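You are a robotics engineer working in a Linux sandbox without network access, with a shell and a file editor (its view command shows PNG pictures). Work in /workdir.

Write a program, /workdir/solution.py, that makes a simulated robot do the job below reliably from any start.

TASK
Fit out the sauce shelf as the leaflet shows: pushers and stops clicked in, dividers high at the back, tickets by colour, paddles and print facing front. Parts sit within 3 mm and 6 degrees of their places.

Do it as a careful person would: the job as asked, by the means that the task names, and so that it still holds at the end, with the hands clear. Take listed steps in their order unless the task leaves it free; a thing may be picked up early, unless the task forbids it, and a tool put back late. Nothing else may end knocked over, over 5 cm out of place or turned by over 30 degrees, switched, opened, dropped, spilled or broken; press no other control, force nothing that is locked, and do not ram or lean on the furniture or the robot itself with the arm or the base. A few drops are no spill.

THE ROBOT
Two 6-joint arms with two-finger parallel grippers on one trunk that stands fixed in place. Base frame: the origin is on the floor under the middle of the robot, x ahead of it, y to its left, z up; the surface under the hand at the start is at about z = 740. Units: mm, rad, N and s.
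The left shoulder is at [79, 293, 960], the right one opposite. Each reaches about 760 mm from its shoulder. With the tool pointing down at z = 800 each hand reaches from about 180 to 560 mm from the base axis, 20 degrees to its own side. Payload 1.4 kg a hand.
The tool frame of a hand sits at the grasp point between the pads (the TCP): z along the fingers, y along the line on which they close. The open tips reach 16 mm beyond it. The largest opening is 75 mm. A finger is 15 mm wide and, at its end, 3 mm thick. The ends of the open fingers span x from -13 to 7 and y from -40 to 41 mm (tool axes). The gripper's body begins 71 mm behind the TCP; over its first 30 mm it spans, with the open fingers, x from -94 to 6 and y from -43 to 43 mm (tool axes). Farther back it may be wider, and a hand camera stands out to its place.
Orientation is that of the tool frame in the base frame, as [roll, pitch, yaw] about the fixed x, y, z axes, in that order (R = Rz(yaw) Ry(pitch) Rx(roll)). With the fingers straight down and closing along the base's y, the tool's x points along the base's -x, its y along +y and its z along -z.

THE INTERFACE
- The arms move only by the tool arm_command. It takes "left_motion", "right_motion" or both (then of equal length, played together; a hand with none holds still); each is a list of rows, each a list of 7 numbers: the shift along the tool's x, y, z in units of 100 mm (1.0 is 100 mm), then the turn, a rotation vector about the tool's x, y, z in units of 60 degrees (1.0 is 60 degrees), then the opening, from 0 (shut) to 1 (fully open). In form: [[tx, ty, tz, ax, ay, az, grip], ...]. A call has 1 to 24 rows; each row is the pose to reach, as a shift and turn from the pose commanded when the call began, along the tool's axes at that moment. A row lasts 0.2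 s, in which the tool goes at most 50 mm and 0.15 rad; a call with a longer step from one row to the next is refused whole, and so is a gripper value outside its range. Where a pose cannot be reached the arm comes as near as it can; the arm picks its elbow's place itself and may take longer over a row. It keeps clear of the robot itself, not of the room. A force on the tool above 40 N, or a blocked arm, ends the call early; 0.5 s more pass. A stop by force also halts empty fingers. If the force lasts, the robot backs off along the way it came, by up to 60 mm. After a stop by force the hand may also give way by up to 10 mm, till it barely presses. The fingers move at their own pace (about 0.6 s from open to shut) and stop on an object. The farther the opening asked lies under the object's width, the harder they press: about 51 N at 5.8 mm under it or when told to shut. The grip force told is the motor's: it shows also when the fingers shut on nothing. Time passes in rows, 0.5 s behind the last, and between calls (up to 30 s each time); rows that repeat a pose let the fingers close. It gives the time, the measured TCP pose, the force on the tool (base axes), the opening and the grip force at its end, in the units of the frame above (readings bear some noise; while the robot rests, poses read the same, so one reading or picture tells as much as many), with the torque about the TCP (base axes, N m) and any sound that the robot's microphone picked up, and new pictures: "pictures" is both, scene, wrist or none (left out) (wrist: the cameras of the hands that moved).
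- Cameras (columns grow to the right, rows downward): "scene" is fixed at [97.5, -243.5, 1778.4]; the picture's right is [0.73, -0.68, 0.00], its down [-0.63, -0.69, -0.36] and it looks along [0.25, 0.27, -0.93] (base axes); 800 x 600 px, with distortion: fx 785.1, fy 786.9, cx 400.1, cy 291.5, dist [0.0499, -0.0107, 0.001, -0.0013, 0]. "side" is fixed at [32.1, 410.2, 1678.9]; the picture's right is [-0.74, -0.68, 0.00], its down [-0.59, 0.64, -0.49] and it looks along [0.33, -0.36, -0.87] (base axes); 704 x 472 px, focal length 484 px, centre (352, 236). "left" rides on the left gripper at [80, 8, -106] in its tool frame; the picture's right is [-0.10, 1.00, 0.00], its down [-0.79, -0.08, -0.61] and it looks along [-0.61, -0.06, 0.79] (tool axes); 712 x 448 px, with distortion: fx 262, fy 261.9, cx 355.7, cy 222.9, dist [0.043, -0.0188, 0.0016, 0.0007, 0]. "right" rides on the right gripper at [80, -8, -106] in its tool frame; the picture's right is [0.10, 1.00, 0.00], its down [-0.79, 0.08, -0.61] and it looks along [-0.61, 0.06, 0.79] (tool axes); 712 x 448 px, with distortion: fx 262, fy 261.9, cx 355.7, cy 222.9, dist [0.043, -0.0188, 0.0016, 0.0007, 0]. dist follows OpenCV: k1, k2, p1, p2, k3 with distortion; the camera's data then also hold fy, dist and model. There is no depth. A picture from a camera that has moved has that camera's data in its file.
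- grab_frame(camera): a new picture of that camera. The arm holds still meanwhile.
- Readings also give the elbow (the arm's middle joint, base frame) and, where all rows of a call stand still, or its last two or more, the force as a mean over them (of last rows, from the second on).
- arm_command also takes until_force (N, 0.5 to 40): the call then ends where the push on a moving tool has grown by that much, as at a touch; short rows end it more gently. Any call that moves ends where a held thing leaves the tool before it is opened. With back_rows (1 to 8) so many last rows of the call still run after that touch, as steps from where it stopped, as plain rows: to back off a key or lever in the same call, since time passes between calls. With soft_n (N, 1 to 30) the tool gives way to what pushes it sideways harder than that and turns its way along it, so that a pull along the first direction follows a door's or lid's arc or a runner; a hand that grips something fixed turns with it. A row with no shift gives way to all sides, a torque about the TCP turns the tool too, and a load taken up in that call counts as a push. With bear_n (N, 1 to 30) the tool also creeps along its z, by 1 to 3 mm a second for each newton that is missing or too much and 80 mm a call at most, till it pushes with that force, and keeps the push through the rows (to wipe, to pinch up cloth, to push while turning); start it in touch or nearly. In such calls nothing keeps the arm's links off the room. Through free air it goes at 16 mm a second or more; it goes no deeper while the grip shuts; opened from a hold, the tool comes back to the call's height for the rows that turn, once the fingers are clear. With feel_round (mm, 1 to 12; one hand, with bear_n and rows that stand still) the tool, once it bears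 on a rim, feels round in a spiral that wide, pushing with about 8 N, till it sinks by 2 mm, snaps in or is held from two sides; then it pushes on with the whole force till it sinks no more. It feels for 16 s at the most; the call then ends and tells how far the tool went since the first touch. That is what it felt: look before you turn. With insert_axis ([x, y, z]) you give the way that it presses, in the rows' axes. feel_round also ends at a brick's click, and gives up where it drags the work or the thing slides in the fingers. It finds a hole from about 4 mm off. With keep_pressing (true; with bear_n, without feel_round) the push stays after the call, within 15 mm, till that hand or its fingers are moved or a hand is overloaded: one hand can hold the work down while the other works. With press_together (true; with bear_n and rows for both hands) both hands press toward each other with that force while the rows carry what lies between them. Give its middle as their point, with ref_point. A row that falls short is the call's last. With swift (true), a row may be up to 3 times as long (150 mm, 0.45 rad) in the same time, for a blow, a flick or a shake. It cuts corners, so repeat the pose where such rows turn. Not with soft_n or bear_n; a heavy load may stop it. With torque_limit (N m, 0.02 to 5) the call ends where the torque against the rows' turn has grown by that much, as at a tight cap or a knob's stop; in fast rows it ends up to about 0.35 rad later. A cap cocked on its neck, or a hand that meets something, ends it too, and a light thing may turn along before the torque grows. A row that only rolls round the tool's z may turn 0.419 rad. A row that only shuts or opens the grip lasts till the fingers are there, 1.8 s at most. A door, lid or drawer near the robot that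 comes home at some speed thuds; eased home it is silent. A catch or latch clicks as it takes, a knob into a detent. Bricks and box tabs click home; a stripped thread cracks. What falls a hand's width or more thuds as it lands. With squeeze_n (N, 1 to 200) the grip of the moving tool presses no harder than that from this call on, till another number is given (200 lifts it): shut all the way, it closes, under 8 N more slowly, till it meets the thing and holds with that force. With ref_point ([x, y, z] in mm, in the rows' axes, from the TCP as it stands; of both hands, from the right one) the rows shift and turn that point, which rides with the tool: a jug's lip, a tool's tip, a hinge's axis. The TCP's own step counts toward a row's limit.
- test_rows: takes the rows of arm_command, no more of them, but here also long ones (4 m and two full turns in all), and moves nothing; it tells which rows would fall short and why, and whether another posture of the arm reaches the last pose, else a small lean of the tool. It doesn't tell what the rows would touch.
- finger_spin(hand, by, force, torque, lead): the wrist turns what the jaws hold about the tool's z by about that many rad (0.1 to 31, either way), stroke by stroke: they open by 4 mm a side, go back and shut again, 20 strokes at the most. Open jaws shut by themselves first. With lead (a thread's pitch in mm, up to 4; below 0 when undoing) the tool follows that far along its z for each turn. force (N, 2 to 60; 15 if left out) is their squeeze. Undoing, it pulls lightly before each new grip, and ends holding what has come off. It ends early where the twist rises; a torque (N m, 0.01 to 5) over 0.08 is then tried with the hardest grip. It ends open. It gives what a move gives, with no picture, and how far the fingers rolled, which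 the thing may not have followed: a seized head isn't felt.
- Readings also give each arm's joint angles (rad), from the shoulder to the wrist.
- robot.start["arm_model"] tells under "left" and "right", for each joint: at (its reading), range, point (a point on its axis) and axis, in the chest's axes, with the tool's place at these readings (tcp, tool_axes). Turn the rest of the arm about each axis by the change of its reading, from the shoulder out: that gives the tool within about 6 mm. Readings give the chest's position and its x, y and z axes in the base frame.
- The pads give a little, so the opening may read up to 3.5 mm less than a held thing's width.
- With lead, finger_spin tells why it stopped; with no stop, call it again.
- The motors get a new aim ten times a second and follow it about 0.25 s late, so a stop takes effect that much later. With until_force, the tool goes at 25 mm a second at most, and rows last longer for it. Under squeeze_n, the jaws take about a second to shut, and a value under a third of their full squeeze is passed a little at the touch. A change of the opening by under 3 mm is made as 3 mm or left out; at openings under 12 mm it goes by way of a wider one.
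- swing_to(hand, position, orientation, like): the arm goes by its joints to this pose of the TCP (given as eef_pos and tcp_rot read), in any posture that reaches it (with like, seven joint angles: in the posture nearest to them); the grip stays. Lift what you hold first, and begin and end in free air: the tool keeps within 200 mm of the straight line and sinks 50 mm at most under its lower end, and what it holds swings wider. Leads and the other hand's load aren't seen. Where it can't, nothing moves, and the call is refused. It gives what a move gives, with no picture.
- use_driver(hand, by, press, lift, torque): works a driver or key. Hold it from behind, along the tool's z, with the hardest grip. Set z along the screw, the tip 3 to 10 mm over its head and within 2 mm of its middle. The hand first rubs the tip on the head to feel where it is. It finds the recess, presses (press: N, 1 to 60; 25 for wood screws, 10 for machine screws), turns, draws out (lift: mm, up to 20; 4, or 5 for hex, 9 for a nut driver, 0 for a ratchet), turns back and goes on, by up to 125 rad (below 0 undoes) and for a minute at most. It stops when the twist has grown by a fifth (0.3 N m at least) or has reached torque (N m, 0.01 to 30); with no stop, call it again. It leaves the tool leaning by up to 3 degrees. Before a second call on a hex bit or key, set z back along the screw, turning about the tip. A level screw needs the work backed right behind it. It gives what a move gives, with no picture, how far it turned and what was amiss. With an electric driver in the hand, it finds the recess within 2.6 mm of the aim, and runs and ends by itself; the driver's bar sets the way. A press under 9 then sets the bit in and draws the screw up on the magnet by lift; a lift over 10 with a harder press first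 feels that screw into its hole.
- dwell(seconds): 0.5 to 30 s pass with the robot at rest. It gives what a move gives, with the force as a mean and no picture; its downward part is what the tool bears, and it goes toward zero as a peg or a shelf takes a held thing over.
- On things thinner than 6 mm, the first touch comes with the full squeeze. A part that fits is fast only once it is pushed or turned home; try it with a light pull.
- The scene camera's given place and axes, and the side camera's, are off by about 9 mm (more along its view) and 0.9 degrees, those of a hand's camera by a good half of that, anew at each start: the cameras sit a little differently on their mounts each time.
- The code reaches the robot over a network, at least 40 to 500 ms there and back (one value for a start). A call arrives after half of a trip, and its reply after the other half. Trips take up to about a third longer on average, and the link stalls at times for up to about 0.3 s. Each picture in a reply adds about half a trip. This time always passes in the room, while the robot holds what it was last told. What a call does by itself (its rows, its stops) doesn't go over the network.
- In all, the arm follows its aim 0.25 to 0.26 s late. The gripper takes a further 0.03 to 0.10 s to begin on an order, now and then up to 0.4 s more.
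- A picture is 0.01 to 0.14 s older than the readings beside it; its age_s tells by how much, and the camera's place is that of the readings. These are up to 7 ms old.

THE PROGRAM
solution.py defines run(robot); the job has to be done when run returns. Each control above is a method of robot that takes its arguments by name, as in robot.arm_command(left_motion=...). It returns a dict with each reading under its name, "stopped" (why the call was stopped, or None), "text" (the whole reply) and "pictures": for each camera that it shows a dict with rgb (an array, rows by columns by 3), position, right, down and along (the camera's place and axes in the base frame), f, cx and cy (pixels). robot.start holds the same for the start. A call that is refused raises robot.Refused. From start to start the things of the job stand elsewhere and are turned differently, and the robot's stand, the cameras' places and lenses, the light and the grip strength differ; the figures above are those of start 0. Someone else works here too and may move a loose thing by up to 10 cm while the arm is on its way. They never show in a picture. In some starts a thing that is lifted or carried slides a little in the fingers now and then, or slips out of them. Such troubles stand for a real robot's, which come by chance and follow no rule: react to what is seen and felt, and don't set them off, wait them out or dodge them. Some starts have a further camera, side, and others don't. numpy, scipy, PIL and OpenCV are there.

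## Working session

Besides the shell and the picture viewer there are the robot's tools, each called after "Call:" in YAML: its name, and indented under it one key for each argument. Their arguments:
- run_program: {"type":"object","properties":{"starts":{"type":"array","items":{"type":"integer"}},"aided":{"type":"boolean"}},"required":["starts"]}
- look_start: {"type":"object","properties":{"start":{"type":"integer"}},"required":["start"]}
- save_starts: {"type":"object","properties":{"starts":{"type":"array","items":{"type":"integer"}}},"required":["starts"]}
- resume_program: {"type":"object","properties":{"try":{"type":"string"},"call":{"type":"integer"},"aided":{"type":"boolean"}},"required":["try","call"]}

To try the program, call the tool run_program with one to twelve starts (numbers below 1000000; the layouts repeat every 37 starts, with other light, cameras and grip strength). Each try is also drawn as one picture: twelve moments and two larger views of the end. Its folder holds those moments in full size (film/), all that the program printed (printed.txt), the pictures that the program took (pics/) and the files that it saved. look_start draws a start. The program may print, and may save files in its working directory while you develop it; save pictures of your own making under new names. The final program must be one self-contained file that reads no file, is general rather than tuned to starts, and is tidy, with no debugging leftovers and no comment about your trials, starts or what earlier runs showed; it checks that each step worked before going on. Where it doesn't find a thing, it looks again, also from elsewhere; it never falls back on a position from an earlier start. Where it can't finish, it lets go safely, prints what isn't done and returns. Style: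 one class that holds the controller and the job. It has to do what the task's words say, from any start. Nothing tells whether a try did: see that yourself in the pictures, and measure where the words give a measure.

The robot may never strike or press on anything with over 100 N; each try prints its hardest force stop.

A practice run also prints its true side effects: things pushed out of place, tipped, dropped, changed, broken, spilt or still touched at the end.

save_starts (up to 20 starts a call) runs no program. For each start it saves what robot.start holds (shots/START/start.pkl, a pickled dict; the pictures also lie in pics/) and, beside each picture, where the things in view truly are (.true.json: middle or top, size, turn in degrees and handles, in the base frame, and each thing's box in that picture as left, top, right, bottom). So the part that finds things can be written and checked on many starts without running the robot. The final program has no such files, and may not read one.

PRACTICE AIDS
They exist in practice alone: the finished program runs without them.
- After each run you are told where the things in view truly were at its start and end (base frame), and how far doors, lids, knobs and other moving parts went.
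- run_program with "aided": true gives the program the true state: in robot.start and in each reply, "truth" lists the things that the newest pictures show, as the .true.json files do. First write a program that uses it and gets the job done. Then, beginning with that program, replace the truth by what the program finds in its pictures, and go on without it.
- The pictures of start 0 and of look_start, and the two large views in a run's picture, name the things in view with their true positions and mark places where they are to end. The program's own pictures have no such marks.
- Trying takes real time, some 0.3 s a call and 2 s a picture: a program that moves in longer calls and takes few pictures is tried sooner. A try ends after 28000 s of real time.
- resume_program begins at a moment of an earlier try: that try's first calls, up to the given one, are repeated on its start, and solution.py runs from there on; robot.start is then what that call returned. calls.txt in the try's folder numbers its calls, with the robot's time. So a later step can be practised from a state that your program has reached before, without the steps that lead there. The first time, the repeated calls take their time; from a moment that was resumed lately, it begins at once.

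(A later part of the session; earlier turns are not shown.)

```bash
cd /workdir; cat src/d_vision.py
```

```text
    # ------------------------------------------------------------ seeing

    def snap(self, camera):
        """A new picture, taken once the arms have come to rest."""
        self.take_reading(self.robot.dwell(seconds=.5))
        reading = self.robot.grab_frame(camera=camera.name)
        for arm in self.arms:
            arm.hand.shape = hand_shape(self.reading[arm.side + "_finger_gap"], arm.sense)
        return self.view_of(camera, reading["pictures"][camera.name])

    def view_of(self, camera, picture):
        return Record(camera=camera, T=self.where(camera),
                      hands=[(arm.hand.shape, self.where(arm.hand, camera)) for arm in self.arms],
                      image=cv2.GaussianBlur(picture["rgb"].astype(np.float32), (0, 0), .6),
                      focal=(picture["f"], picture.get("fy", picture["f"])), centre=(picture["cx"], picture["cy"]),
                      dist=picture.get("dist", np.zeros(5)))

    def scenery(self, view, thing):
        """All other things, in the camera's frame."""
        return [hand for hand in view.hands if not thing.arm] + [
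            (other.shape, inv(view.T) @ self.where(other)) for other in self.things()
            if other is not thing and not (thing.whole and other in self.fitted())]

    def outline(self, view, form, T, scenery):
        """The points of a shape's outline that the camera should see, and the change of colour at each."""
        eye = inv(T)[:3, 3]
        rays, pixels = unit(form.points - eye), project(view, carry(T, form.points))
        on = np.flatnonzero((np.einsum("nfi,ni->nf", form.faces, rays).prod(1) < 0) & in_frame(view, pixels))
        on = on[np.unique(np.c_[form.line[on], pixels[on] // 1.5], axis=0, return_index=True)[1]]
        faces, radius = form.faces[on], form.radius[on]
        outward = unit(np.cross(form.along[on], rays[on]))
        outward *= np.sign((outward * faces.sum(1)).sum(1, keepdims=True))
        points = form.points[on] + radius * (outward - faces.sum(1) / (1 + faces.prod(1).sum(1, keepdims=True)))
        pixel = norm(points - eye, axis=1, keepdims=True) / view.focal[0]
        depth, _ = cast([(form, T, -.15)] + [(*other, 1.5) for other in scenery], np.zeros(3),
                        carry(T, form.points[on]))
        beside = carry(T, form.points[on] + 2 * pixel * outward)
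        beyond, behind = cast([(form, T, 0)] + [(*other, 0) for other in scenery], np.zeros(3), beside)
        unknown = np.isinf(beyond) & ~self.hits_table(view, beside, 55)
        behind[unknown] = COLOURS["room"]
        own = np.array([body.colour for body in form.solids])[form.owner[on]]
        faint = norm(own - behind, axis=1) < 45
        contrast = unit(np.where(faint[:, None], 1, own - behind - form.by_hue * (own - behind).mean(1)[:, None]))
        seen = (depth >= 1) & (~faint | (own == COLOURS["clear"]).all(1))
        return Record(points=points[seen], along=form.along[on][seen], outward=outward[seen],
                      faces=faces[seen], owner=form.owner[on][seen],  # DEV
                      line=form.line[on][seen], contrast=contrast[seen], faint=faint[seen],
                      say=np.where(faint | unknown, .35, 1)[seen])

    def off_table(self, points):
        """How far points lie outside the part of the table on which the things stood at first."""
        return (points[:, :2] @ self.table[:, :2].T + self.table[:, 2]).max(1)

    def hits_table(self, view, rays, margin):
        rays = rays @ view.T[:3, :3].T
        return self.off_table(view.T[:3, 3] + rays * (view.T[2, 3] - TABLE_Z) / np.maximum(-rays[:, 2:], 1e-3)) < margin

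    def guesses(self, view, rim, T, cov, blur):
        """A few steps, within cov, that bring the outline near to edges of the picture."""
        some = self.random.permutation(len(rim.points))[:160]
        points, normals = rim.points[some], trace(view, rim, T)[1][some]
        slope = np.array([carry(T @ step_pose(1e-4 * e) - T, points) for e in np.eye(6)]) / 1e-4
        root, kept, scale = np.linalg.cholesky(cov), np.zeros((1, 6)), 1.2
        for _ in range(4):
            width = np.clip(blur * scale / 4, 1, 6)
            image = cv2.GaussianBlur(view.image, (0, 0), width * .7)
            draws = np.vstack([kept, kept[self.random.integers(len(kept), size=1200)]
                               + scale * self.random.normal(size=(1200, 6))])
            moved = project(view, carry(T, points) + np.tensordot(draws @ root.T, slope, 1))
            fall = ((sample(image, moved - width * normals) - sample(image, moved + width * normals))
                    * rim.contrast[some]).sum(2)
            score = np.tanh(np.where(rim.faint[some], np.abs(fall), fall) / 30).mean(1) - .003 * (draws ** 2).sum(1)
            kept, scale = draws[np.argsort(-score)[:25]], scale * .45
        return kept[[0, 4, 12]] @ root.T

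    def refine(self, view, form, T, cov, scenery, step, reaches):
        """Fits the outline to the edges by least squares, starting from the pose T moved by step."""
        fit = Record(step=step, share=0., count=0)
        for turn, reach in enumerate(reaches):
            if turn % 2 == 0:
                fit.rim = self.outline(view, form, T @ step_pose(fit.step), scenery)
            if len(fit.rim.points) < 15:
                return Record(step=step, share=0., count=0)
            pixels, normals, rate = trace(view, fit.rim, T @ step_pose(fit.step))
            offset, strength = seek_edges(view, fit.rim, pixels, normals, reach)
            wanted, miss = offset + rate @ fit.step, offset
            for width in (reach, reach / 2, reach / 3, reach / 3):
                trust = np.clip(strength / 8 - .2, 0, 1) / (1 + (miss / width) ** 2) ** 2
                shared = .2 ** 2 + (.12 * norm(rate[:, :3], axis=1)) ** 2       # the error common to an edge
                weights = trust / (.4 ** 2 + np.bincount(fit.rim.line, trust)[fit.rim.line] * shared / 2)
                fit.weight, fit.pull = rate.T * weights @ rate, rate.T * weights @ wanted
                fit.step = np.linalg.solve(inv(cov) + fit.weight, fit.pull)
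                miss = wanted - rate @ fit.step
            fit.good = (np.abs(miss) < np.maximum(1.1, .4 * norm(rate[:, :3], axis=1))) & (strength > 3)
            fit.share, fit.count = np.average(fit.good, weights=fit.rim.say), len(miss)
        return fit

    def best_fit(self, view, thing, noise=spread(.1, .1, .1, .06, .06, .06)):
        """Fits a thing near where it is expected; None if too little of it is in view."""
        T, slope = self.relation(thing, view.camera)
        form = self.held(thing) and thing.shape.held or thing.whole or thing.shape
        cov, scenery = slope @ self.cov @ slope.T + noise, self.scenery(view, thing)
        rim = self.outline(view, form, T, scenery)
        if len(rim.points) < 25:
            return None
        rate = trace(view, rim, T)[2]
        blur = np.sqrt(np.quantile(((rate @ cov) * rate).sum(1), .7))
        steps = [np.zeros(6), *(self.guesses(view, rim, T, cov, blur) if blur > 2 else ())]
        fits = [self.refine(view, form, T, cov, scenery, step, (6, 4, 3, 2.5)) for step in steps]
        fits.append(self.refine(view, form, T, cov, scenery, np.zeros(6), (2, 2.5)))
        for fit in fits:
            fit.slope, fit.noise = slope, noise
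            fit.share *= min(2 * fit.count / len(rim.points), 1) * (fit.step @ inv(cov) @ fit.step < 60)
        self.note("fit", view, thing, T, cov, max(fits, key=lambda fit: fit.share), blur)  # DEV
        return max(fits, key=lambda fit: fit.share)

    def accept(self, view, fit, least=.7):
        """Takes a fit into the filter if the picture bears out that share of its outline."""
        if fit is None or fit.share < least:
            return False
        self.correct(fit.slope, fit.weight, fit.pull, fit.noise)
        view.T = self.where(view.camera)
        view.hands = [(arm.hand.shape, self.where(arm.hand, view.camera)) for arm in self.arms]
        return True

    def observe(self, view, thing, least=.7):
        return self.accept(view, self.best_fit(view, thing), least)

    def matches(self, view, placed, stances, centre, reach, grain, count=1):
        """Where on the table, within reach of centre, the picture looks like the shapes: (score, pose) pairs."""
        eye, foot = view.T[:3, 3], pose(*centre, TABLE_Z)
        corners = np.vstack([carry(foot @ stance @ T, form.corners) for stance in stances for form, T in placed])
        level = corners[:, 2].mean()
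        shadows = eye + (corners - eye) * (level - eye[2]) / (corners[:, 2:] - eye[2])
        half, shifts = int(np.abs(shadows[:, :2] - centre).max() / grain) + 6, int(reach / grain)

        def grid(n):
            xy = np.moveaxis(np.mgrid[-n:n + 1, -n:n + 1], 0, 2) * grain + centre
            return np.dstack([xy, np.full(xy.shape[:2], level)])

        rays = carry(inv(view.T), grid(half + shifts))
        pixels = project(view, rays)
        seen = in_frame(view, pixels)
        seen[seen] = cast([(*hand, 4) for hand in view.hands], np.zeros(3), rays[seen])[0] > 1
        if not seen.any():
            return []
        ground = tone(sample(view.image, pixels))
        ground[~seen] = np.median(ground[seen], axis=0)
        found = []
        for stance in stances:
            depth, colour = cast([(form, foot @ stance @ T, 0) for form, T in placed], eye,
                                 grid(half).reshape(-1, 3) - eye)
            mask = cv2.dilate(np.isfinite(depth).reshape(2 * half + 1, -1).astype(np.float32), np.ones((9, 9)))
            model = cv2.GaussianBlur(tone(colour).reshape(*mask.shape, 3), (0, 0), .8)
            score = likeness(ground, model, mask)
            for _ in range(count):
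                row, column = np.unravel_index(score.argmax(), score.shape)
                found.append((score[row, column], pose((row - shifts) * grain, (column - shifts) * grain) @ foot @ stance))
                cv2.circle(score, (int(column), int(row)), int(40 / grain), -1, -1)
        return found

    def search(self, views, thing, centre, reach):
        """Seeks a thing of unknown pose on the table, within reach of centre; all the views have to agree."""
        self.put(thing, None, None)
        placed = [(thing.shape, np.eye(4))] + [(part.shape, part.T) for part in self.parts if part.parent is thing]
        if thing.name in ("shelf", "rack"):
            grain, rough = 3, [pose(yaw=yaw) for yaw in (-14, 0, 14)]
            fine = [pose(yaw=yaw) for yaw in range(-20, 21, 5)]
        else:
            grain, rough, fine = 2, stances(thing.shape, 120), stances(thing.shape, 15)

        def ranked(*how):
            return sorted((match for view in views for match in self.matches(view, placed, *how)), key=lambda m: -m[0])

        def free(T):
            return all(distance(other.shape.solids, carry(inv(self.where(other)) @ T, [thing.shape.middle])) > 12
                       for other in self.things())

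        best = 0, None
        spots = [(score, T) for score, T in ranked(rough, np.array(centre), reach, 4, 6) if free(T)]
        for _, guess in distinct(spots, thing, 35, 4)[:5]:
            for score, T in distinct(ranked(fine, carry(guess, thing.shape.middle)[:2], 24, grain), thing, 35, .35):
                share = self.agreement(views, thing, T) if score > .4 and free(T) else 0
                self.note("try", thing, T, score, share)  # DEV
                if share > .7 and share + score / 2 > best[0]:
                    best = share + score / 2, T
            if best[0] > 1.15:
                break
        if best[0]:
            self.put(thing, None, best[1], on_table(best[1], 5, 7))
        return bool(best[0])

    def agreement(self, views, thing, T):
        """The share of a thing's outline that the views show, if it stands at about T."""
        cov = on_table(T, 4, 6) + spread(2, 2, 2, .5, .5, .5)
        fits = [self.refine(view, thing.whole or thing.shape, inv(view.T) @ T, cov, self.scenery(view, thing),
                            np.zeros(6), (8, 5, 3, 2.5)) for view in views]
        shares = [fit.share for fit in fits if fit.count > 60]
        return np.mean(shares) if len(shares) >= min(2, len(views)) else 0.

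    def evidence(self, view, part):
        """A grid of rays, each with how much more it shows the part than the scenery, and the scenery's depth."""
        rays = np.dstack([*np.mgrid[-170:171, -110:111] / 130, np.ones((341, 221))])
        pixels = project(view, rays)
        seen, rays = tone(sample(view.image, pixels)).reshape(-1, 3), rays.reshape(-1, 3)
        depth, colour = cast([(*other, 1) for other in self.scenery(view, part)], np.zeros(3), rays)
        sure = in_frame(view, pixels).ravel() & (np.isfinite(depth) | self.hits_table(view, rays, 50))
        expected = tone(colour)
        for shade in np.unique(colour[sure], axis=0):
            same = sure & (colour == shade).all(1)
            expected[same] = np.median(seen[same], axis=0)
        own = tone(part.shape.solids[0].colour) + np.median((expected - tone(colour))[sure], axis=0)
        if part.name in ("ticket", "header"):
            sure = in_frame(view, pixels).ravel()
        odds = np.tanh((norm(seen - expected, axis=1) - norm(seen - own, axis=1)) / .15).clip(-.7) * sure
        odds = cv2.morphologyEx(odds.reshape(341, 221), cv2.MORPH_CLOSE, np.ones((5, 5)))
        return np.dstack([odds, depth.clip(0, 9999).reshape(odds.shape)]).astype(np.float32)

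    def cover(self, view, evidence, points, turns, middles):
        """How much evidence a part, given by points round its middle, covers in each of many poses."""
        middles, turns = carry(inv(view.T), middles), view.T[:3, :3].T @ turns.as_matrix()
        area = np.abs(np.einsum("ni,nij->nj", unit(middles), turns)) @ unit(1 / points.std(0))
        points = points @ turns.transpose(0, 2, 1) + middles[:, None]
        found = sample(evidence, 130 * points[..., 1::-1] / np.maximum(points[..., 2:], 1) + (110, 170))
        return area * (found[..., 0] * (points[..., 2] < found[..., 1] + 4)).mean(1)

    def landings(self, views, part, centre):
        """Poses near centre in which a fallen part explains the views, with their scores."""
        form, hinge, count = part.shape, unit(np.array(KINDS[part.name].feet[1])), 30000
        maps, points = [self.evidence(view, part) for view in views], filling(form, 90, self.random) - form.middle

        def rate(turns, middles):
            covers = [self.cover(view, found, points, turns, middles) for view, found in zip(views, maps)]
            return np.mean(covers, 0) - (norm(middles[:, :2] - centre, axis=1) / 400) ** 2

        wild = self.random.uniform(0, 1, (count, 1)) ** 2
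        turns = (Rotation.from_rotvec(self.random.normal(0, (.3, .3, 2), (count, 3)) * wild)
                 * Rotation.from_matrix(part.last[:3, :3]) * Rotation.from_rotvec(self.random.normal(0, 1.2, (count, 1)) * hinge))
        middles = np.r_[centre, 0] + self.random.normal(size=(count, 3)) * (25 + 75 * wild)
        middles[:, 2] = TABLE_Z + self.random.uniform(0, 25, count) - (turns.as_matrix()[:, 2] @ points.T).min(1)
        order = np.argsort(-rate(turns, middles))
        cells = np.c_[middles[:, :2] // 25, turns.as_matrix()[:, 2, 2].round()][order]
        kept = order[np.sort(np.unique(cells, axis=0, return_index=True)[1])[:80]]
        levers = 1.7 * np.sqrt(points.var(0).sum() - points.var(0))
        for scale in np.geomspace(6, .7, 20):
            steps = self.random.normal(0, scale, (2400, 6)) * (np.arange(2400) % 30 > 0)[:, None]
            turns = turns[kept.repeat(30)] * Rotation.from_rotvec(steps[:, 3:] / levers)
            middles = middles[kept.repeat(30)] + steps[:, :3]
            scores = rate(turns, middles)
            kept = scores.reshape(80, 30).argmax(1) + 30 * np.arange(80)
        self.maps = maps  # DEV
        return [(scores[k], pose(*middles[k]) @ step_pose(np.r_[0, 0, 0, turns[k].as_rotvec()]) @ pose(*-form.middle))
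                for k in kept[np.argsort(-scores[kept])]]

    def search_fallen(self, views, part, centre):
        """Seeks a part that has fallen near centre and may now lie or lean on anything."""
        best = 0, None
        for score, T in distinct(self.landings(views, part, centre), part, 20, .5):
            share, T = self.triangulate(views, part, T, spread(4, 4, 4, 6, 6, 6))
            self.note("try", part, T, score, share)  # DEV
            if share > .7 and share + score / 2 > best[0]:
                best = share + score / 2, T
        if best[0]:
            self.put(part, None, best[1] @ self.way_round(views, part, best[1], part.last), spread(2, 2, 2, 2, 2, 2))
            self.observe(views[-1], part)

    def way_round(self, views, part, T, last):
        """The half turn, if any, that a stop's or ticket's outline leaves open, judged by its print and last pose."""
        def odds(turn):
            U = T @ turn
            prior = U[2, 2] * last[2, 2] + .2 * U[:3, 1] @ last[:3, 1] - norm((U - last)[:2, 3]) / 60
            return prior + sum(5 * self.lettering(view, part, inv(view.T) @ U) for view in views)

        if part.name not in ("stop", "ticket"):
            return np.eye(4)
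        upside_down = pose(z=part.shape.corners[:, 2].max(), roll=180)
        return max([np.eye(4), pose(yaw=180), upside_down, upside_down @ pose(yaw=180)], key=odds)

    def lettering(self, view, part, T):
        """Positive if there is print where a ticket at T has its name, negative if not, zero if that is hidden."""
        rays = carry(T, list(itertools.product([-2.5], range(-16, 17), range(27, 33))))
        depth, _ = cast([(*other, 2) for other in self.scenery(view, part)], np.zeros(3), rays)
        pixels = project(view, rays)
        pixels = pixels[(depth > .995) & in_frame(view, pixels)]
        if part.name != "ticket" or len(pixels) < 50 or unit(rays[0]) @ T[:3, 0] < .3:
            return 0.
        return np.tanh(norm(sample(view.image, pixels[None])[0].std(0)) / 30) - .5

    def triangulate(self, views, thing, T, cov):
        """Fits a thing near T to all the views at once: the share of its outline that they show, and its pose."""
        step = np.zeros(6)
        for reach in (8, 5, 3, 2.5):
            fits = [self.refine(view, thing.shape, inv(view.T) @ T @ step_pose(step), cov * (reach / 8) ** 4,
                                self.scenery(view, thing), np.zeros(6), [reach]) for view in views]
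            fits = [fit for fit in fits if fit.count > 30]
            if len(fits) < 2:
                return 0., T
            weight = sum(fit.weight for fit in fits)
            step = np.linalg.solve(inv(cov) + weight, sum(fit.pull for fit in fits) + weight @ step)
        return np.mean([fit.share for fit in fits]), T @ step_pose(step)

    def measure(self, view, thing):
        """Observes a thing that may have slid: True if it is there, False if not, None if it is hidden."""
        if self.held(thing):
            self.loosen(thing, in_hand(thing.T, .5, 1))
            sink = np.r_[15 * self.where(thing)[2, :3], 0, 0, 0]
            slides = [in_hand(thing.T, 4, 10), np.outer(sink, sink), in_hand(thing.T, 10, 20)]
        elif thing.parent and (thing.clicked or thing.name != "pusher"):
            slides = [4 * in_seat(thing)]
        else:
            slides = [on_table(thing.T, 6, 5)]
        fit, cov = self.best_fit(view, thing), self.cov
        if fit and fit.share < .75:
            tries = [(max(.7, fit.share + .15), fit, cov)]
            for slide in slides:
                self.cov = cov.copy()
                self.loosen(thing, slide)
                fit = self.best_fit(view, thing, spread(1, 1, 1, .3, .3, .3))
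                tries.append((fit.share, fit, self.cov))
            _, fit, self.cov = max(tries, key=lambda tried: tried[0])
            if self.cov is not cov:  # DEV
                self.note("SLID", self.label(thing), fit.step * [1, 1, 1, 57, 57, 57])  # DEV
        return fit and self.accept(view, fit, .5)

    def look(self, arm, *things):
        """Takes a picture from the hand, gets its bearings from what stands around, and measures the things."""
        view = self.snap(arm.camera)
        for holder in sorted(filter(self.known, self.holders), key=lambda holder: norm((holder.T - view.T)[:3, 3])):
            if holder not in things:
                self.observe(view, holder)
        view.missing = [thing for thing in things if self.measure(view, thing) is False]
        return view
```

```bash
cd /workdir; cat src/b_shapes.py
```

```text
# ---------------------------------------------------------------- shapes

TABLE_Z = 740.
COLOURS = dict(table=(80, 110, 95), white=(225, 220, 205), wood=(205, 165, 105), clear=(200, 200, 215),
               black=(40, 42, 50), steel=(150, 155, 170), slot=(70, 60, 45), blue=(30, 60, 140),
               red=(200, 45, 45), green=(50, 150, 60), yellow=(215, 185, 30), shade=(120, 90, 60),
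               label=(215, 215, 230), room=(190, 190, 190))
LANES = dict(yellow=-88, green=0, red=88)
DIVIDER_ROWS = (-132, -44, 44, 132)
SHELF_REACH, SHELF_TRAVEL, MOST_MOVES, MOST_MISHAPS = 395., (-100., 36.), 100, 14
FULL_GAP, GRASP_PLAY, RELEASE_PLAY = 75., 13., 8.


def solid(corners, colour, radius=0., spacing=2.5):
    """A convex body: its bounding planes, and points along its edges, which may be rounded."""
    corners = np.array(corners, float)
    hull = ConvexHull(corners)
    planes = np.unique(hull.equations.round(6), axis=0)
    touches = np.abs(corners @ planes[:, :3].T + planes[:, 3]) < 1e-3
    edges = []
    for a, b in itertools.combinations(range(len(corners)), 2):
        faces, along = planes[touches[a] & touches[b], :3], corners[b] - corners[a]
        length = norm(along) - 2 * max(radius, .7)
        if len(faces) == 2 and length > 0:
            count = int(length / spacing) + 1
            points = corners[a] + along / 2 + np.outer((np.arange(count) + .5) / count - .5, unit(along) * length)
            edges.append(np.c_[points, np.tile([*unit(along), *faces.ravel(), radius], (count, 1))])
    return Record(corners=corners, planes=planes, edges=edges, colour=np.array(COLOURS[colour], float),
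                  volume=hull.volume, centre=corners.mean(0), size=norm(corners - corners.mean(0), axis=1).max(),
                  finish=(colour, radius, spacing))


def box(xs, ys, zs, colour, radius=0., spacing=2.5):
    return solid(list(itertools.product(xs, ys, zs)), colour, radius, spacing)


def span(middle, width):
    return middle - width / 2, middle + width / 2


def shape(traced, untraced=(), by_hue=False):
    """Joins solids to a shape. The edges of the traced ones are sought in pictures, by hue alone if told so."""
    edges = [(number, edge) for number, body in enumerate(traced) for edge in body.edges]
    table = np.vstack([np.c_[edge, np.tile([number, line], (len(edge), 1))]
                       for line, (number, edge) in enumerate(edges)])
    solids = [*traced, *untraced]
    middle = np.average([body.centre for body in solids], 0, [body.volume for body in solids])
    return Record(solids=solids, traced=traced, untraced=untraced, middle=middle, by_hue=by_hue, held=None,
                  corners=np.vstack([body.corners for body in solids]), points=table[:, :3], along=table[:, 3:6],
                  faces=table[:, 6:12].reshape(-1, 2, 3), radius=table[:, 12:13], owner=table[:, 13].astype(int),
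                  line=table[:, 14].astype(int))


def joined(form, addition, T):
    """A shape with another one added to it at the pose T."""
    traced, untraced = ([solid(carry(T, body.corners), *body.finish) for body in bodies]
                        for bodies in (addition.traced, addition.untraced))
    return shape([*form.traced, *traced], [*form.untraced, *untraced])


def shelf_shape():
    """Like every part's frame, the shelf's has x toward the back, y to the left and its origin at the foot."""
    solids = [box((-115, 115), (-150, 150), (1.5, 10), "white", .7, 5),
              box((-115, -70), (-150, 150), (6, 22), "white", 0, 4),
              box((78, 115), (-150, 150), (6, 22), "white", 0, 4)]
    slots = [(x, y, 20.8, 5.8) for x in (-93, 93) for y in DIVIDER_ROWS] + [(101, y, 10.8, 10.8) for y in (-88, 88)]
    studs = []
    for colour, y in LANES.items():
        solids.append(box((-70, 78), span(y, 40.2), (10, 14), colour, 1.1, 4))
        studs.append(box(span(48, 14), span(y, 14), (12, 24), "steel", 1.5))
        slots += [(-79, y, 5.8, 60.8), (-106, y, 5.8, 56.8)]
    return shape(solids + [box(span(x, a), span(y, b), (22, 22.02), "slot") for x, y, a, b in slots], studs)


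def rack_shape(length, width):
    sides = span(0, length), span(0, width)
    return shape([box(*sides, (11.8, 12), "wood", 0, 4)], [box(*sides, (0, 11.8), "shade")])


def pusher_shape():
    coil = [(-1 + 12 * np.cos(a), y, 29 + 12 * np.sin(a)) for a in np.arange(10) * np.pi / 5 for y in (-11, 11)]
    return shape([box((-22, -17), (-26, 26), (0, 58), "black", 2, 1.5),
                  box((-19, 17), (-17, 17), (0, 16), "black", .3, 1.5),
                  box((-19, 12), (12, 17), (13, 44), "black", 2, 1.5),
                  box((-19, 12), (-17, -12), (13, 44), "black", 2, 1.5)], [solid(coil, "steel")])


def post(x, y, length, width, height, colour, radius):
    """An upright with a bevelled foot."""
    return solid([(a, b, z) for z, bevel in ((0, 3), (1.5, 0), (height, 0))
                  for a in span(x, length - bevel) for b in span(y, width - bevel)], colour, radius, 1.5)


def stop_shape():
    return shape([post(0, 0, 5, 60, 52, "clear", .8)])


def ticket_shape(colour):
    """In the hand, its top lies in the shade of the fingers, and its price box is traced instead."""
    form = shape([post(0, 0, 5, 56, 36, colour, .8)], by_hue=True)
    price = box((-2.55, -2.5), span(0, 26.9), (14.4, 23.6), "label", 0, 1.2)
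    form.held = shape([post(0, 0, 5, 56, 28, colour, .8), price], [box(span(0, 5), span(0, 56), (26, 36), colour)], True)
    return form


def divider_shape():
    profile = ((-104, 11), (104, 11), (104, 68), (53, 68), (-104, 40))
    return shape([solid([(x, y, z) for x, z in profile for y in (-2.5, 2.5)], "clear", 1)]
                 + [post(x, 0, 20, 5, 13, "clear", .7) for x in (-93, 93)])


def header_shape():
    return shape([box((-5, 5), (-100, 100), (79, 120), "blue", 2)]
                 + [post(0, y, 10, 10, 85, "blue", 1.2) for y in (-88, 88)])


@functools.lru_cache(maxsize=None)
def hand_shape(gap, sense):
    """The gripper in its tool frame: two fingers, each with a root and a toothed bar, and the body."""
    sections = ((14.5, -9.2, 0, 2.8), (-8, -27.6, .7, 5.8), (-49.5, -60.2, 2, 21.9))     # z, back, inner, outer
    fingers = [solid([(x, side * (gap / 2 + y), z) for z, back, *ys in piece for x in (back, 6.5) for y in ys],
                     "black", 0, 1.5) for side in (-1, 1) for piece in (sections[:2], sections[1:])]
    rest = [box((-94, 6), (-43, 43), (-200, -71), "black")]
    for side, xs in ((sense, (-25, -10)), (-sense, (-78, -63))):
        rest += [box((-78, 0), side * np.add(gap / 2, (2, 25)), (-72, -49), "black"),
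                 box(xs, side * np.add(gap / 2, (-42, 2)), (-72, -56), "black")]
    return shape(fingers, rest)


def ahead_of_robot(points):
    """How far points stay ahead of the robot's mounting plate and, above it, of the arms' bases."""
    return (points[:, 0] - np.interp(points[:, 2], (860, 875), (160, 140))).min()


def stances(form, step):
    """The poses in which a shape lies firmly on the plane z = 0, turned in steps of so many degrees."""
    poses = []
    for plane in np.unique(ConvexHull(form.corners).equations.round(6), axis=0):
        T = pose(pitch=np.degrees(np.arcsin(plane[0])), roll=np.degrees(np.arctan2(-plane[1], -plane[2])))
        corners = carry(T, form.corners - form.middle)
        height = -corners[:, 2].min()
        if -ConvexHull(corners[corners[:, 2] < .01 - height, :2]).equations[:, 2].max() > .3 * height:
            poses += [pose(z=height, yaw=yaw) @ T @ pose(*-form.middle) for yaw in range(0, 360, step)]
    return poses


def filling(form, count, random):
    """Random points inside a shape."""
    points = random.uniform(form.corners.min(0), form.corners.max(0), (6 * count, 3))
    return np.array([point for point in points if distance(form.solids, point[None]) < 0][:count])


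def entry(body, eye, rays, grow=0.):
    """Where the rays (eye + t * ray) enter a solid: t, or infinity for those that miss it."""
    room = -(body.planes[:, :3] @ eye + body.planes[:, 3] - grow)
    rate = rays @ body.planes[:, :3].T + 1e-12
    t = room / rate
    near, far = np.where(rate < 0, t, 0).max(1), np.where(rate > 0, t, np.inf).min(1)
    return np.where((near < far) & (far > 0), near, np.inf)


def cast(placed, eye, rays):
    """Depth and colour along rays through (shape, pose, growth) triples; the table lies behind them."""
    depth, colour = np.full(len(rays), np.inf), np.tile(np.array(COLOURS["table"], float), (len(rays), 1))
    for form, T, grow in placed:
        start, local = carry(inv(T), eye), rays @ T[:3, :3]
        heading = unit(local)
        for body in form.solids:
            to = body.centre - start
            near = np.flatnonzero(to @ to - (heading @ to) ** 2 < (body.size + 2 * abs(grow)) ** 2)
            if len(near):
                t = entry(body, start, local[near], grow)
                first = t < depth[near]
                depth[near[first]], colour[near[first]] = t[first], body.colour
    return depth, colour


def distance(solids, points):
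    """About how far the nearest of the points lies outside the solids."""
    return min((points @ body.planes[:, :3].T + body.planes[:, 3]).max(1).min() for body in solids)


def separation(solids, form, T):
    """About how far a shape at the pose T is from the solids."""
    return min(distance(solids, carry(T, np.vstack([form.points[::2], form.corners]))),
               distance(form.solids, carry(inv(T), np.vstack([body.corners for body in solids]))))


def tightness(room):
    """The cost of working with so little room."""
    return (6 / min(room, 6)) ** 2 - 1 if room > .5 else np.inf


# ---------------------------------------------------------------- pictures

def project(view, points):
    """Pixels of points that are given in the camera's frame."""
    xy = points[..., :2] / np.maximum(points[..., 2:], 1e-3)
    r2 = np.minimum((xy ** 2).sum(-1, keepdims=True), 3.2)
    k1, k2, p1, p2 = view.dist[:4]
    bent = xy * (1 + k1 * r2 + k2 * r2 ** 2 + 2 * np.clip(xy, -2, 2) @ [[p2], [p1]]) + r2 * [p2, p1]
    return np.clip(bent * view.focal + view.centre, -9999, 9999)


def in_frame(view, pixels):
    return ((pixels > 4) & (pixels < np.array(view.image.shape[1::-1]) - 5)).all(-1)


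def sample(image, pixels):
    return cv2.remap(image, pixels.astype(np.float32), None, cv2.INTER_LINEAR, borderMode=cv2.BORDER_REPLICATE)


def trace(view, rim, T):
    """An outline's pixels and outward normals, and how a step of its pose moves it along them."""
    pixels = project(view, carry(T, rim.points))
    slope = np.stack([project(view, carry(T, rim.points + .01 * e)) - pixels for e in np.eye(3)], 2) / .01
    normals = unit(np.einsum("nij,nj->ni", slope, rim.along)) @ [[0, 1], [-1, 0]]
    normals *= np.sign(np.einsum("ni,nij,nj->n", normals, slope, rim.outward))[:, None]
    rate = np.einsum("ni,nij->nj", normals, slope)
    grain = np.maximum(1, norm(rate, axis=1, keepdims=True) / 3)        # very near edges count in coarser pixels
    return pixels, normals * grain, np.c_[rate, np.cross(rim.points, rate)] / grain


def seek_edges(view, rim, pixels, normals, reach):
    """Offset and strength of the expected change of colour along each normal."""
    steps = np.arange(-reach - 1.5, reach + 1.51, .5)
    lines = pixels[:, None] + normals[:, None] * steps[:, None]
    aside = (normals @ [[0, 1], [-1, 0]])[:, None]
    profile = np.einsum("nsc,nc->ns", sum(sample(view.image, lines + k * aside) for k in (-1, 0, 1)) / 3, rim.contrast)
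    fall, steps = (profile[:, :-4] - profile[:, 4:]) / 2, steps[3:-3]
    fall[rim.faint] = np.maximum(fall, -.6 * fall)[rim.faint]
    peaks = np.where((fall[:, 1:-1] >= fall[:, :-2]) & (fall[:, 1:-1] > fall[:, 2:]), fall[:, 1:-1], 0).clip(0)
    rows, best = np.arange(len(pixels)), (np.sqrt(peaks) * np.exp(-.5 * (steps / reach) ** 2)).argmax(1)
    a, b, c = (fall[rows, best + k] for k in range(3))
    return steps[best] + np.clip((a - c) / np.minimum(a - 2 * b + c, -1e-6), -1, 1) / 4, peaks[rows, best]


def tone(colour):
    """Colours on a scale on which hue counts more than brightness."""
    colour = np.log(colour + 25, dtype=np.float32)
    return colour - .65 * colour.mean(-1, keepdims=True)


def likeness(ground, model, mask):
    """The correlation of a masked model with a picture at every shift."""
    mask = mask / mask.sum()
    model = model - np.tensordot(mask, model, 2)

    def mean(image, weights):
        return cv2.matchTemplate(np.ascontiguousarray(image), weights, cv2.TM_CCORR)

    variance = mean((ground ** 2).sum(2), mask) - sum(mean(ground[..., c], mask) ** 2 for c in range(3))
    power = np.tensordot(mask, model ** 2, 2).sum()
    return mean(ground, model * mask[..., None]) / np.sqrt((variance.clip(0) + .15 * power) * power)


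def distinct(matches, thing, shift, turn):
    """Drops each (score, pose) that lies within shift and turn of a better one."""
    kept = []
    for score, T in matches:
        if all(norm(carry(T - U, thing.shape.middle)) > shift or norm(pose_step(inv(U) @ T)[3:]) > turn
               for _, U in kept):
            kept.append((score, T))
        if len(kept) == 8:
            break
    return kept


# ---------------------------------------------------------------- how the parts are held and seated

def grasps(*holds):
    """Tool poses in a part's frame, all round each hold: (place of the pads, yaw of the hand, width, cost)."""
    return [Record(T=tool_pose(*place, yaw + turn, pitch) @ pose(3, 0, -3), width=width, cost=cost, by_tips=False)
            for place, yaw, width, cost in holds for turn in (0, 180) for pitch in np.arange(-135, 136, 7.5)]


def nips(facing, *holds):
    """Tool poses that come at a plate's faces and take its edges by the fingertips: (place, spin, width) each."""
    return [Record(T=pose(*place, facing + side, 90) @ pose(yaw=spin + turn, z=-abs(tilt) / 8)
                   @ pose(pitch=tilt) @ pose(1.4, 0, -14.5), width=width, cost=abs(tilt) / 10, by_tips=True)
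            for place, spin, width in holds for side in (0, 180) for turn in (0, 180) for tilt in range(-30, 31, 15)]


KINDS = dict(
    pusher=Record(depth=10, clicks=True, feet=[(0, -15, 0), (0, 15, 0)], wiggle=.7, nips=[],
                  grasps=grasps(((4, 0, 36), 0, 34, 0), ((-19.5, 0, 48), 0, 52, 1),
                                ((-5, 12, 33), 90, 34, 6), ((-5, -12, 33), 90, 34, 6))),
    stop=Record(depth=12, clicks=True, feet=[(0, -30, 0), (0, 30, 0)], wiggle=.7,
                grasps=grasps(((0, 0, 42), 0, 60, 0)),
                nips=nips(0, ((0, 0, 12), 0, 60), *(((0, y, 26), 90, 52) for y in (-16, 0, 16)))),
    ticket=Record(depth=12, clicks=False, feet=[(0, -28, 0), (0, 28, 0)], wiggle=.7,
                  grasps=grasps(((-2, 0, 33), 0, 56, 0)),
                  nips=nips(0, ((0, 0, 7), 0, 56), *(((0, y, 18), 90, 36) for y in (-14, 0, 14)))),
    divider=Record(depth=11, clicks=False, feet=[(-93, 0, 0), (93, 0, 0)], wiggle=1.1,
                   grasps=grasps(((10, 0, 50), 0, 5, 0), ((38, 0, 57), 0, 5, .3), ((-35, 0, 42), 0, 5, .6),
                                 ((15, 0, 56), 0, 5, 1)),
                   nips=nips(90, ((68, 0, 39.5), 90, 57), ((10, 0, 36.3), 90, 50.6), ((-45, 0, 31.4), 90, 40.8))),
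    header=Record(depth=12, clicks=False, feet=[(0, -88, 0), (0, 88, 0)], wiggle=1.1,
                  grasps=grasps(*(((0, y, 108), 90, 10, abs(y) / 50) for y in range(-75, 76, 25))),
                  nips=nips(0, *(((0, y, 99.5), 90, 41) for y in (-50, 0, 50)))))


def in_seat(part):
    """The covariance of the pose of a part in its seat, where it may stand high or lean about its feet."""
    hinge = np.r_[0, 0, 0, unit(np.array(KINDS[part.name].feet[1]))]
    return spread(.4, .4, 1.5, .8, .8, .4) + np.outer(hinge, hinge) * np.radians(3) ** 2
```

```bash
cd /workdir; cat src/a_geometry.py src/c_filter.py; cat dev/x1.py dev/x3.py
```

```text
"""Fits out the sauce shelf in the leaflet's order: pushers, stops, dividers, tickets, header.

One Kalman filter holds the errors of both arms, the cameras' mounts and the pose of every thing.
Each picture refines it by fitting the things' outlines to the edges seen.  Lengths are in mm.
"""
import functools
import itertools
from types import SimpleNamespace as Record

import cv2
import numpy as np
from numpy.linalg import inv, norm
from scipy.spatial import ConvexHull
from scipy.spatial.transform import Rotation


# ---------------------------------------------------------------- poses

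def pose(x=0., y=0., z=0., yaw=0., pitch=0., roll=0.):
    """A 4x4 pose from a place and angles in degrees."""
    T = np.eye(4)
    T[:3, :3] = Rotation.from_euler("xyz", [roll, pitch, yaw], degrees=True).as_matrix()
    T[:3, 3] = x, y, z
    return T


def tool_pose(x, y, z, yaw=0., pitch=0.):
    """A hand that points down and, by pitch, ahead; its camera is behind it."""
    return pose(x, y, z, yaw, 180 - pitch)


def step_pose(step):
    """The pose that a small step (a shift and a rotation vector, made together) leads to."""
    turn = np.array(step[3:], float)
    T = np.eye(4)
    T[:3, :3] = cv2.Rodrigues(turn)[0]
    T[:3, 3] = cv2.Rodrigues(turn / 2)[0] @ step[:3]
    return T


def pose_step(T):
    turn = Rotation.from_matrix(T[:3, :3]).as_rotvec()
    return np.r_[T[:3, 3] @ cv2.Rodrigues(turn / 2)[0], turn]


def adjoint(T):
    """Turns a small step in the frame T into the same step in T's parent frame."""
    A = np.zeros((6, 6))
    A[:3, :3] = A[3:, 3:] = T[:3, :3]
    A[:3, 3:] = np.cross(T[:3, 3], T[:3, :3].T).T
    return A


def carry(T, points):
    return np.asarray(points, float) @ T[:3, :3].T + T[:3, 3]


def unit(v):
    return v / (norm(v, axis=-1, keepdims=True) + 1e-9)


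def spread(x, y, z, roll, pitch, yaw):
    """The covariance of a pose from its deviations in mm and degrees."""
    return np.diag(np.r_[x, y, z, np.radians([roll, pitch, yaw])] ** 2)


def seen_from(T, cov):
    """A covariance of steps in a frame, as one of steps in the frame T that lies in it."""
    return adjoint(inv(T)) @ cov @ adjoint(inv(T)).T


def on_table(T, shift, turn):
    """The covariance of the pose T of a thing that may have slid and turned on a level surface."""
    return seen_from(pose(*-T[:3, 3]) @ T, spread(shift, shift, .05, .02, .02, turn))


def in_hand(T, shift, turn):
    """The covariance of the pose T of a thing that may have slid and turned between the pads."""
    return seen_from(T, spread(shift, .1, shift, .1, turn, .1))


# ---------------------------------------------------------------- arm kinematics

STIFFNESS = np.array([80., 80., 80., 10., 10., 10.])       # of the joints' servos, N m / rad
FRICTION = np.array([4.5, 15., 11., 10., 6., 6.]) / 1000   # how far from its aim a joint can stick, rad
TRAIL = np.array([2.5, 14., 8., 6., 6., 5.]) / 1000       # how far behind its aim it comes to rest, rad
LINK_MASSES = (0., 1.4, .9, .45, .4, .7)                   # kg
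JOINT_AXES = np.eye(3)[[2, 1, 1, 1, 0, 2]]


def arm_chain(model, chest):
    """Link lengths and joint ranges of an arm, with all angles zero when it points straight up."""
    moving = [i for i, axis in enumerate(model["axis"]) if norm(axis) > .5]
    points, axes, at, ranges = (np.array(model[key])[moving] for key in ("point", "axis", "at", "range"))
    tool = pose(*np.add(model["tcp"], chest))
    tool[:3, :3] = Rotation.from_matrix(np.transpose(model["tool_axes"])).as_matrix()
    points = points + chest
    wrist = points[5] + axes[5] * ((points[4] - points[5]) @ axes[5])
    links = np.zeros((6, 3))
    links[0, 0] = norm((points[1] - points[0])[:2])
    links[1:4, 2] = norm(np.diff([*points[1:4], wrist], axis=0), axis=1)
    links[5] = (tool[:3, 3] - wrist) @ tool[:3, :3]
    chain = Record(origin=np.r_[points[0, :2], points[1, 2]], links=links)
    q = joint_angles(chain, tool)
    sense = np.sign((forward(chain, q)[1][3:].T * axes).sum(1))
    chain.low, chain.high = np.sort(q[:, None] + sense[:, None] * (ranges - at[:, None])).T
    chain.low[2] = max(chain.low[2], .1)
    return chain


def forward(chain, q):
    """The tool's pose, the joints' twists (6x6) and the torques that gravity puts on the joints."""
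    T, origins, axes = pose(*chain.origin), [chain.origin], []
    for axis, angle, link in zip(JOINT_AXES, q, chain.links):
        axes.append(T[:3, :3] @ axis)
        T[:3, :3] = T[:3, :3] @ cv2.Rodrigues(axis * angle)[0]
        T[:3, 3] += T[:3, :3] @ link
        origins.append(T[:3, 3].copy())
    origins = np.array(origins)
    twists = np.c_[np.cross(origins[:6], axes), axes].T
    weights = np.outer(LINK_MASSES, [0, 0, -9.81e-3])
    loads = np.c_[weights, np.cross((origins[:6] + origins[1:]) / 2, weights)]
    return T, twists, np.tril(loads @ twists).sum(0)


def joint_angles(chain, T, straightest=1.):
    """The joint angles, elbow up, for one tool pose or many; out of reach the elbow is nearly straight."""
    R = T[..., :3, :3]
    x, y, z = np.moveaxis(T[..., :3, 3] - R @ chain.links[5] - chain.origin, -1, 0)
    upper, fore, last = chain.links[1:4, 2]
    swing = np.arctan2(y, x)
    cos, sin = np.cos(swing)[..., None], np.sin(swing)[..., None]
    ahead, aside, up = cos * R[..., 0, :] + sin * R[..., 1, :], cos * R[..., 1, :] - sin * R[..., 0, :], R[..., 2, :]
    lean = np.arctan2(ahead[..., 2], up[..., 2]) % (2 * np.pi)
    hinge = np.cos(lean)[..., None] * ahead - np.sin(lean)[..., None] * up
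    out, rise = np.hypot(x, y) - chain.links[0, 0] - last * np.sin(lean), z - last * np.cos(lean)
    elbow = np.arccos(np.clip((out ** 2 + rise ** 2 - upper ** 2 - fore ** 2) / (2 * upper * fore), -1, straightest))
    shoulder = np.arctan2(out, rise) - np.arctan2(fore * np.sin(elbow), upper + fore * np.cos(elbow))
    return np.stack([swing, shoulder, elbow, lean - shoulder - elbow, -np.arcsin(np.clip(aside[..., 2], -1, 1)),
                     np.arctan2(-hinge[..., 1], hinge[..., 0])], -1)


class ShelfFitter:
    """The controller and the job."""

    def __init__(self, robot):
        self.robot, self.reading = robot, robot.start
        self.cov = np.zeros((0, 0))
        self.frames, self.drawn, self.inspected = [], 0., False
        self.table, self.move = np.zeros((1, 3)), None
        self.random = np.random.default_rng(0)
        self.left, self.right = self.arms = [self.new_arm("left", 1), self.new_arm("right", -1)]
        self.cameras = {name: self.new_frame(name, T=self.camera_pose(picture), cov=spread(10, 10, 15, 1, 1, 1))
                        for name, picture in robot.start["pictures"].items() if name in ("scene", "side")}
        self.shelf = self.new_frame("shelf", shelf_shape())
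        self.small_rack = self.new_frame("rack", rack_shape(156.8, 184.8))
        self.long_rack = self.new_frame("rack", rack_shape(230.4, 210.4))
        self.pushers = [self.new_frame("pusher", pusher_shape()) for _ in LANES]
        self.stops = [self.new_part("stop", stop_shape(), self.small_rack, pose(x, 48)) for x in (-60, 0, 60)]
        self.tickets = [self.new_part("ticket", ticket_shape(colour), self.small_rack, pose(x, -48))
                        for x, colour in ((0, "red"), (60, "green"), (-60, "yellow"))]
        self.dividers = [self.new_part("divider", divider_shape(), self.long_rack, pose(0, y, 1))
                         for y in (-84, -42, 0, 42)]
        self.header = self.new_part("header", header_shape(), self.long_rack, pose(0, 88, yaw=90))
        self.holders = [self.shelf, self.small_rack, self.long_rack]
        self.parts = [*self.pushers, *self.stops, *self.dividers, *self.tickets, self.header]
        lanes = LANES["red"], LANES["green"], LANES["yellow"]
        self.steps = [Record(parts=parts, goal=goal, fitted=None) for parts, goal in (
            *((self.pushers, pose(48, y, 14)) for y in lanes),
            *((self.stops, pose(-79, y, 10)) for y in lanes),
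            *((self.dividers, pose(0, y, 11)) for y in DIVIDER_ROWS),
            *(([ticket], pose(-106, y, 10)) for ticket, y in zip(self.tickets, lanes)),
            ([self.header], pose(101, 0, 10)))]

    # ------------------------------------------------------------ the filter

    def new_states(self, cov):
        first = len(self.cov)
        self.cov = np.pad(self.cov, (0, len(cov)))
        self.cov[first:, first:] = cov
        return slice(first, len(self.cov))

    def new_frame(self, name, form=None, parent=None, T=None, cov=np.zeros((6, 6))):
        """Something with an uncertain pose T in its parent's frame; T is None until it has been found."""
        self.frames.append(Record(states=self.new_states(cov), name=name, shape=form, whole=None, parent=parent, T=T,
                                  last=np.eye(4), arm=None, doubted=False, clicked=False, shunned=[]))
        return self.frames[-1]

    def new_part(self, name, form, rack, T):
        return self.new_frame(name, form, rack, T, spread(.4, .4, .2, 1, 1, .5))

    def new_arm(self, side, sense):
        """An arm's joints are each off by an offset, a flex under load, some play and a rest that drifts."""
        arm = Record(side=side, sense=sense, load=None, calibrated=False, gap=FULL_GAP,
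                     chain=arm_chain(self.reading["arm_model"][side], self.reading["chest position"]),
                     errors=np.zeros((4, 6)), bias=np.zeros(6), drift=np.array([1.2, 1.2, 1.2, 2.5, 2.5, 3]) / 1000)
        arm.errors[1:3] = np.array([[1, 1, 1, 12, 12, 12], [2, .5, .5, 1, 2, 2]]) / 1000
        deviations = np.r_[20, 20, 20, 60, 60, 60, .5, .5, .5, 6, 6, 6, 1, 1, 1, 2, 2, 2, arm.drift * 1000] / 1000
        arm.states = self.new_states(np.diag(deviations ** 2))
        arm.q = arm.aim = joint_angles(arm.chain, self.read_pose(arm))
        arm.base = self.new_frame("base", T=pose(*arm.chain.origin), cov=spread(4, 4, 6, .6, .6, .1))
        arm.hand = self.new_frame("hand", hand_shape(arm.gap, sense), arm.base, np.eye(4))
        arm.hand.arm = arm
        mount = inv(self.read_pose(arm)) @ self.camera_pose(self.reading["pictures"][side])
        arm.camera = self.new_frame(side, None, arm.hand, mount, spread(4, 4, 6, .5, .5, .5))
        arm.housing = box(*mount[:3, 3:] + [(-18, 22), (-22, 22), (-25, 15)], "black")
        return arm

    def read_pose(self, arm):
        roll, pitch, yaw = np.degrees(self.reading[arm.side + "_tcp_rot"])
        return pose(*self.reading[arm.side + "_eef_pos"], yaw, pitch, roll)

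    @staticmethod
    def camera_pose(picture):
        T = pose(*picture["position"])
        T[:3, :3] = Rotation.from_matrix(np.transpose([picture[k] for k in ("right", "down", "along")])).as_matrix()
        return T

    @staticmethod
    def causes(arm, q, lead):
        """What each of a joint's four errors is multiplied by, at q with the aim ahead of it by lead."""
        torque = forward(arm.chain, q)[2] - STIFFNESS * lead
        return np.array([np.ones(6), torque, np.clip(torque / STIFFNESS / FRICTION, -1, 1), np.ones(6)])

    def linearise(self, frame):
        """A frame's pose in the room, and the step that an error of each state would give it."""
        if frame is None:
            return np.eye(4), np.zeros((6, len(self.cov)))
        T, slope = self.linearise(frame.parent)
        if frame.arm:
            arm = frame.arm
            causes = self.causes(arm, arm.q, arm.aim - arm.bias - arm.q)
            tool, twists, _ = forward(arm.chain, arm.q + (causes * arm.errors).sum(0))
            T = T @ pose(*-arm.chain.origin)
            slope[:, arm.states] = np.tile(adjoint(T) @ twists, 4) * causes.ravel()
            T = T @ tool
        T = T @ frame.T
        slope[:, frame.states] = adjoint(T)
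        return T, slope

    def relation(self, frame, other):
        """A frame's pose in another's, and its slope by the states, as steps in the frame itself."""
        (T, slope), (U, other_slope) = self.linearise(frame), self.linearise(other)
        return inv(U) @ T, adjoint(inv(T)) @ (slope - other_slope)

    def where(self, frame, other=None):
        if other is None and not frame.arm:
            return self.where(frame.parent) @ frame.T if frame.parent else frame.T
        return self.relation(frame, other)[0]

    def correct(self, slope, weight, pull, noise):
        """Takes in a measured step, given by its information matrix and vector and by further noise."""
        gain = self.cov @ slope.T @ inv(np.eye(6) + weight @ (slope @ self.cov @ slope.T + noise))
        change = gain @ pull
        self.cov -= gain @ weight @ slope @ self.cov
        self.cov = (self.cov + self.cov.T) / 2
        for arm in self.arms:
            arm.errors += change[arm.states].reshape(4, 6)
        for frame in self.frames:
            if frame.T is not None:
                frame.T = frame.T @ step_pose(change[frame.states])

    def loosen(self, frame, cov):
        self.cov[frame.states, frame.states] += cov

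    def put(self, frame, parent, T, cov=np.zeros((6, 6))):
        """Forgets what was known of a frame and sets it anew."""
        frame.parent, frame.T = parent, T
        self.cov[frame.states] = self.cov[:, frame.states] = 0
        self.loosen(frame, cov)

    def hand_to(self, frame, parent, cov):
        """From now on the frame rides on another parent."""
        frame.T, slope = self.relation(frame, parent)
        frame.parent = parent
        change = np.eye(len(self.cov))
        change[frame.states] = slope
        self.cov = change @ self.cov @ change.T
        self.loosen(frame, cov)

    def take_reading(self, reading):
        self.reading = reading
        for arm in self.arms:
            if arm.load and "snap" in str(reading.get("heard")):
                arm.load.clicked = True
            q = joint_angles(arm.chain, self.read_pose(arm))
            keep = np.exp(-np.abs(q - arm.q) / .3 - norm(q - arm.q) / 1.5 - .01)
            rest = np.arange(arm.states.stop - 6, arm.states.stop)
            self.cov[rest] *= keep[:, None]
            self.cov[:, rest] *= keep
            self.cov[rest, rest] += (1 - keep ** 2) * arm.drift ** 2
            arm.errors[3] *= keep
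            arm.q = q

    def known(self, frame):
        return frame is None or frame.T is not None and self.known(frame.parent)

    def held(self, thing):
        return any(arm.load is thing for arm in self.arms)

    def fitted(self):
        return [step.fitted for step in self.steps if step.fitted]

    def things(self):
        return [frame for frame in self.frames if frame.shape and not frame.arm and self.known(frame)]


def main(F): F.work()

def main(F):
    F.take_stock()
    rng = np.random.default_rng(int(abs(F.left.errors[0, 3]) * 1e7)); cases = []
    s, t = rng.permutation(3), rng.permutation(3)
    for part in (F.stops[s[0]], F.tickets[t[0]], F.stops[s[1]], F.tickets[t[1]], F.dividers[0], F.header, F.dividers[1]):
        try:
            goal = [st.goal for st in F.steps if any(p is part for p in st.parts)][-1]
            move = F.plan(part, goal); arm = move.arm
            F.grip(arm, part, move.grasp); F.glide(arm, pose(z=22) @ F.where(arm.hand), 6)
            far = rng.choice([8, 25, 70, 130]); way = unit((F.shelf.T - F.where(part))[:2, 3]) * far + rng.normal(0, 5, 2)
            if far > 10: F.glide(arm, F.raised(arm, F.where(arm.hand), 50 if far < 30 else 82))
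            F.glide(arm, pose(*way) @ F.where(arm.hand))
            F.open_to(arm, arm.grasp.width + 8)
            F.put(part, None, F.where(part)); arm.load = None; last = part.T; part.T = None
            F.back_off(arm)
            views = F.views_round(carry(last, part.shape.middle)[:2], [])
            cases.append((F.label(part), last, [v.n for v in views], F.robot.last.get("truth")))
        except (RuntimeError, AttributeError) as e:
            F.say("oops", e); [F.back_off(a) for a in F.arms]
    pickle.dump(cases, open("cases.pkl", "wb"))
```

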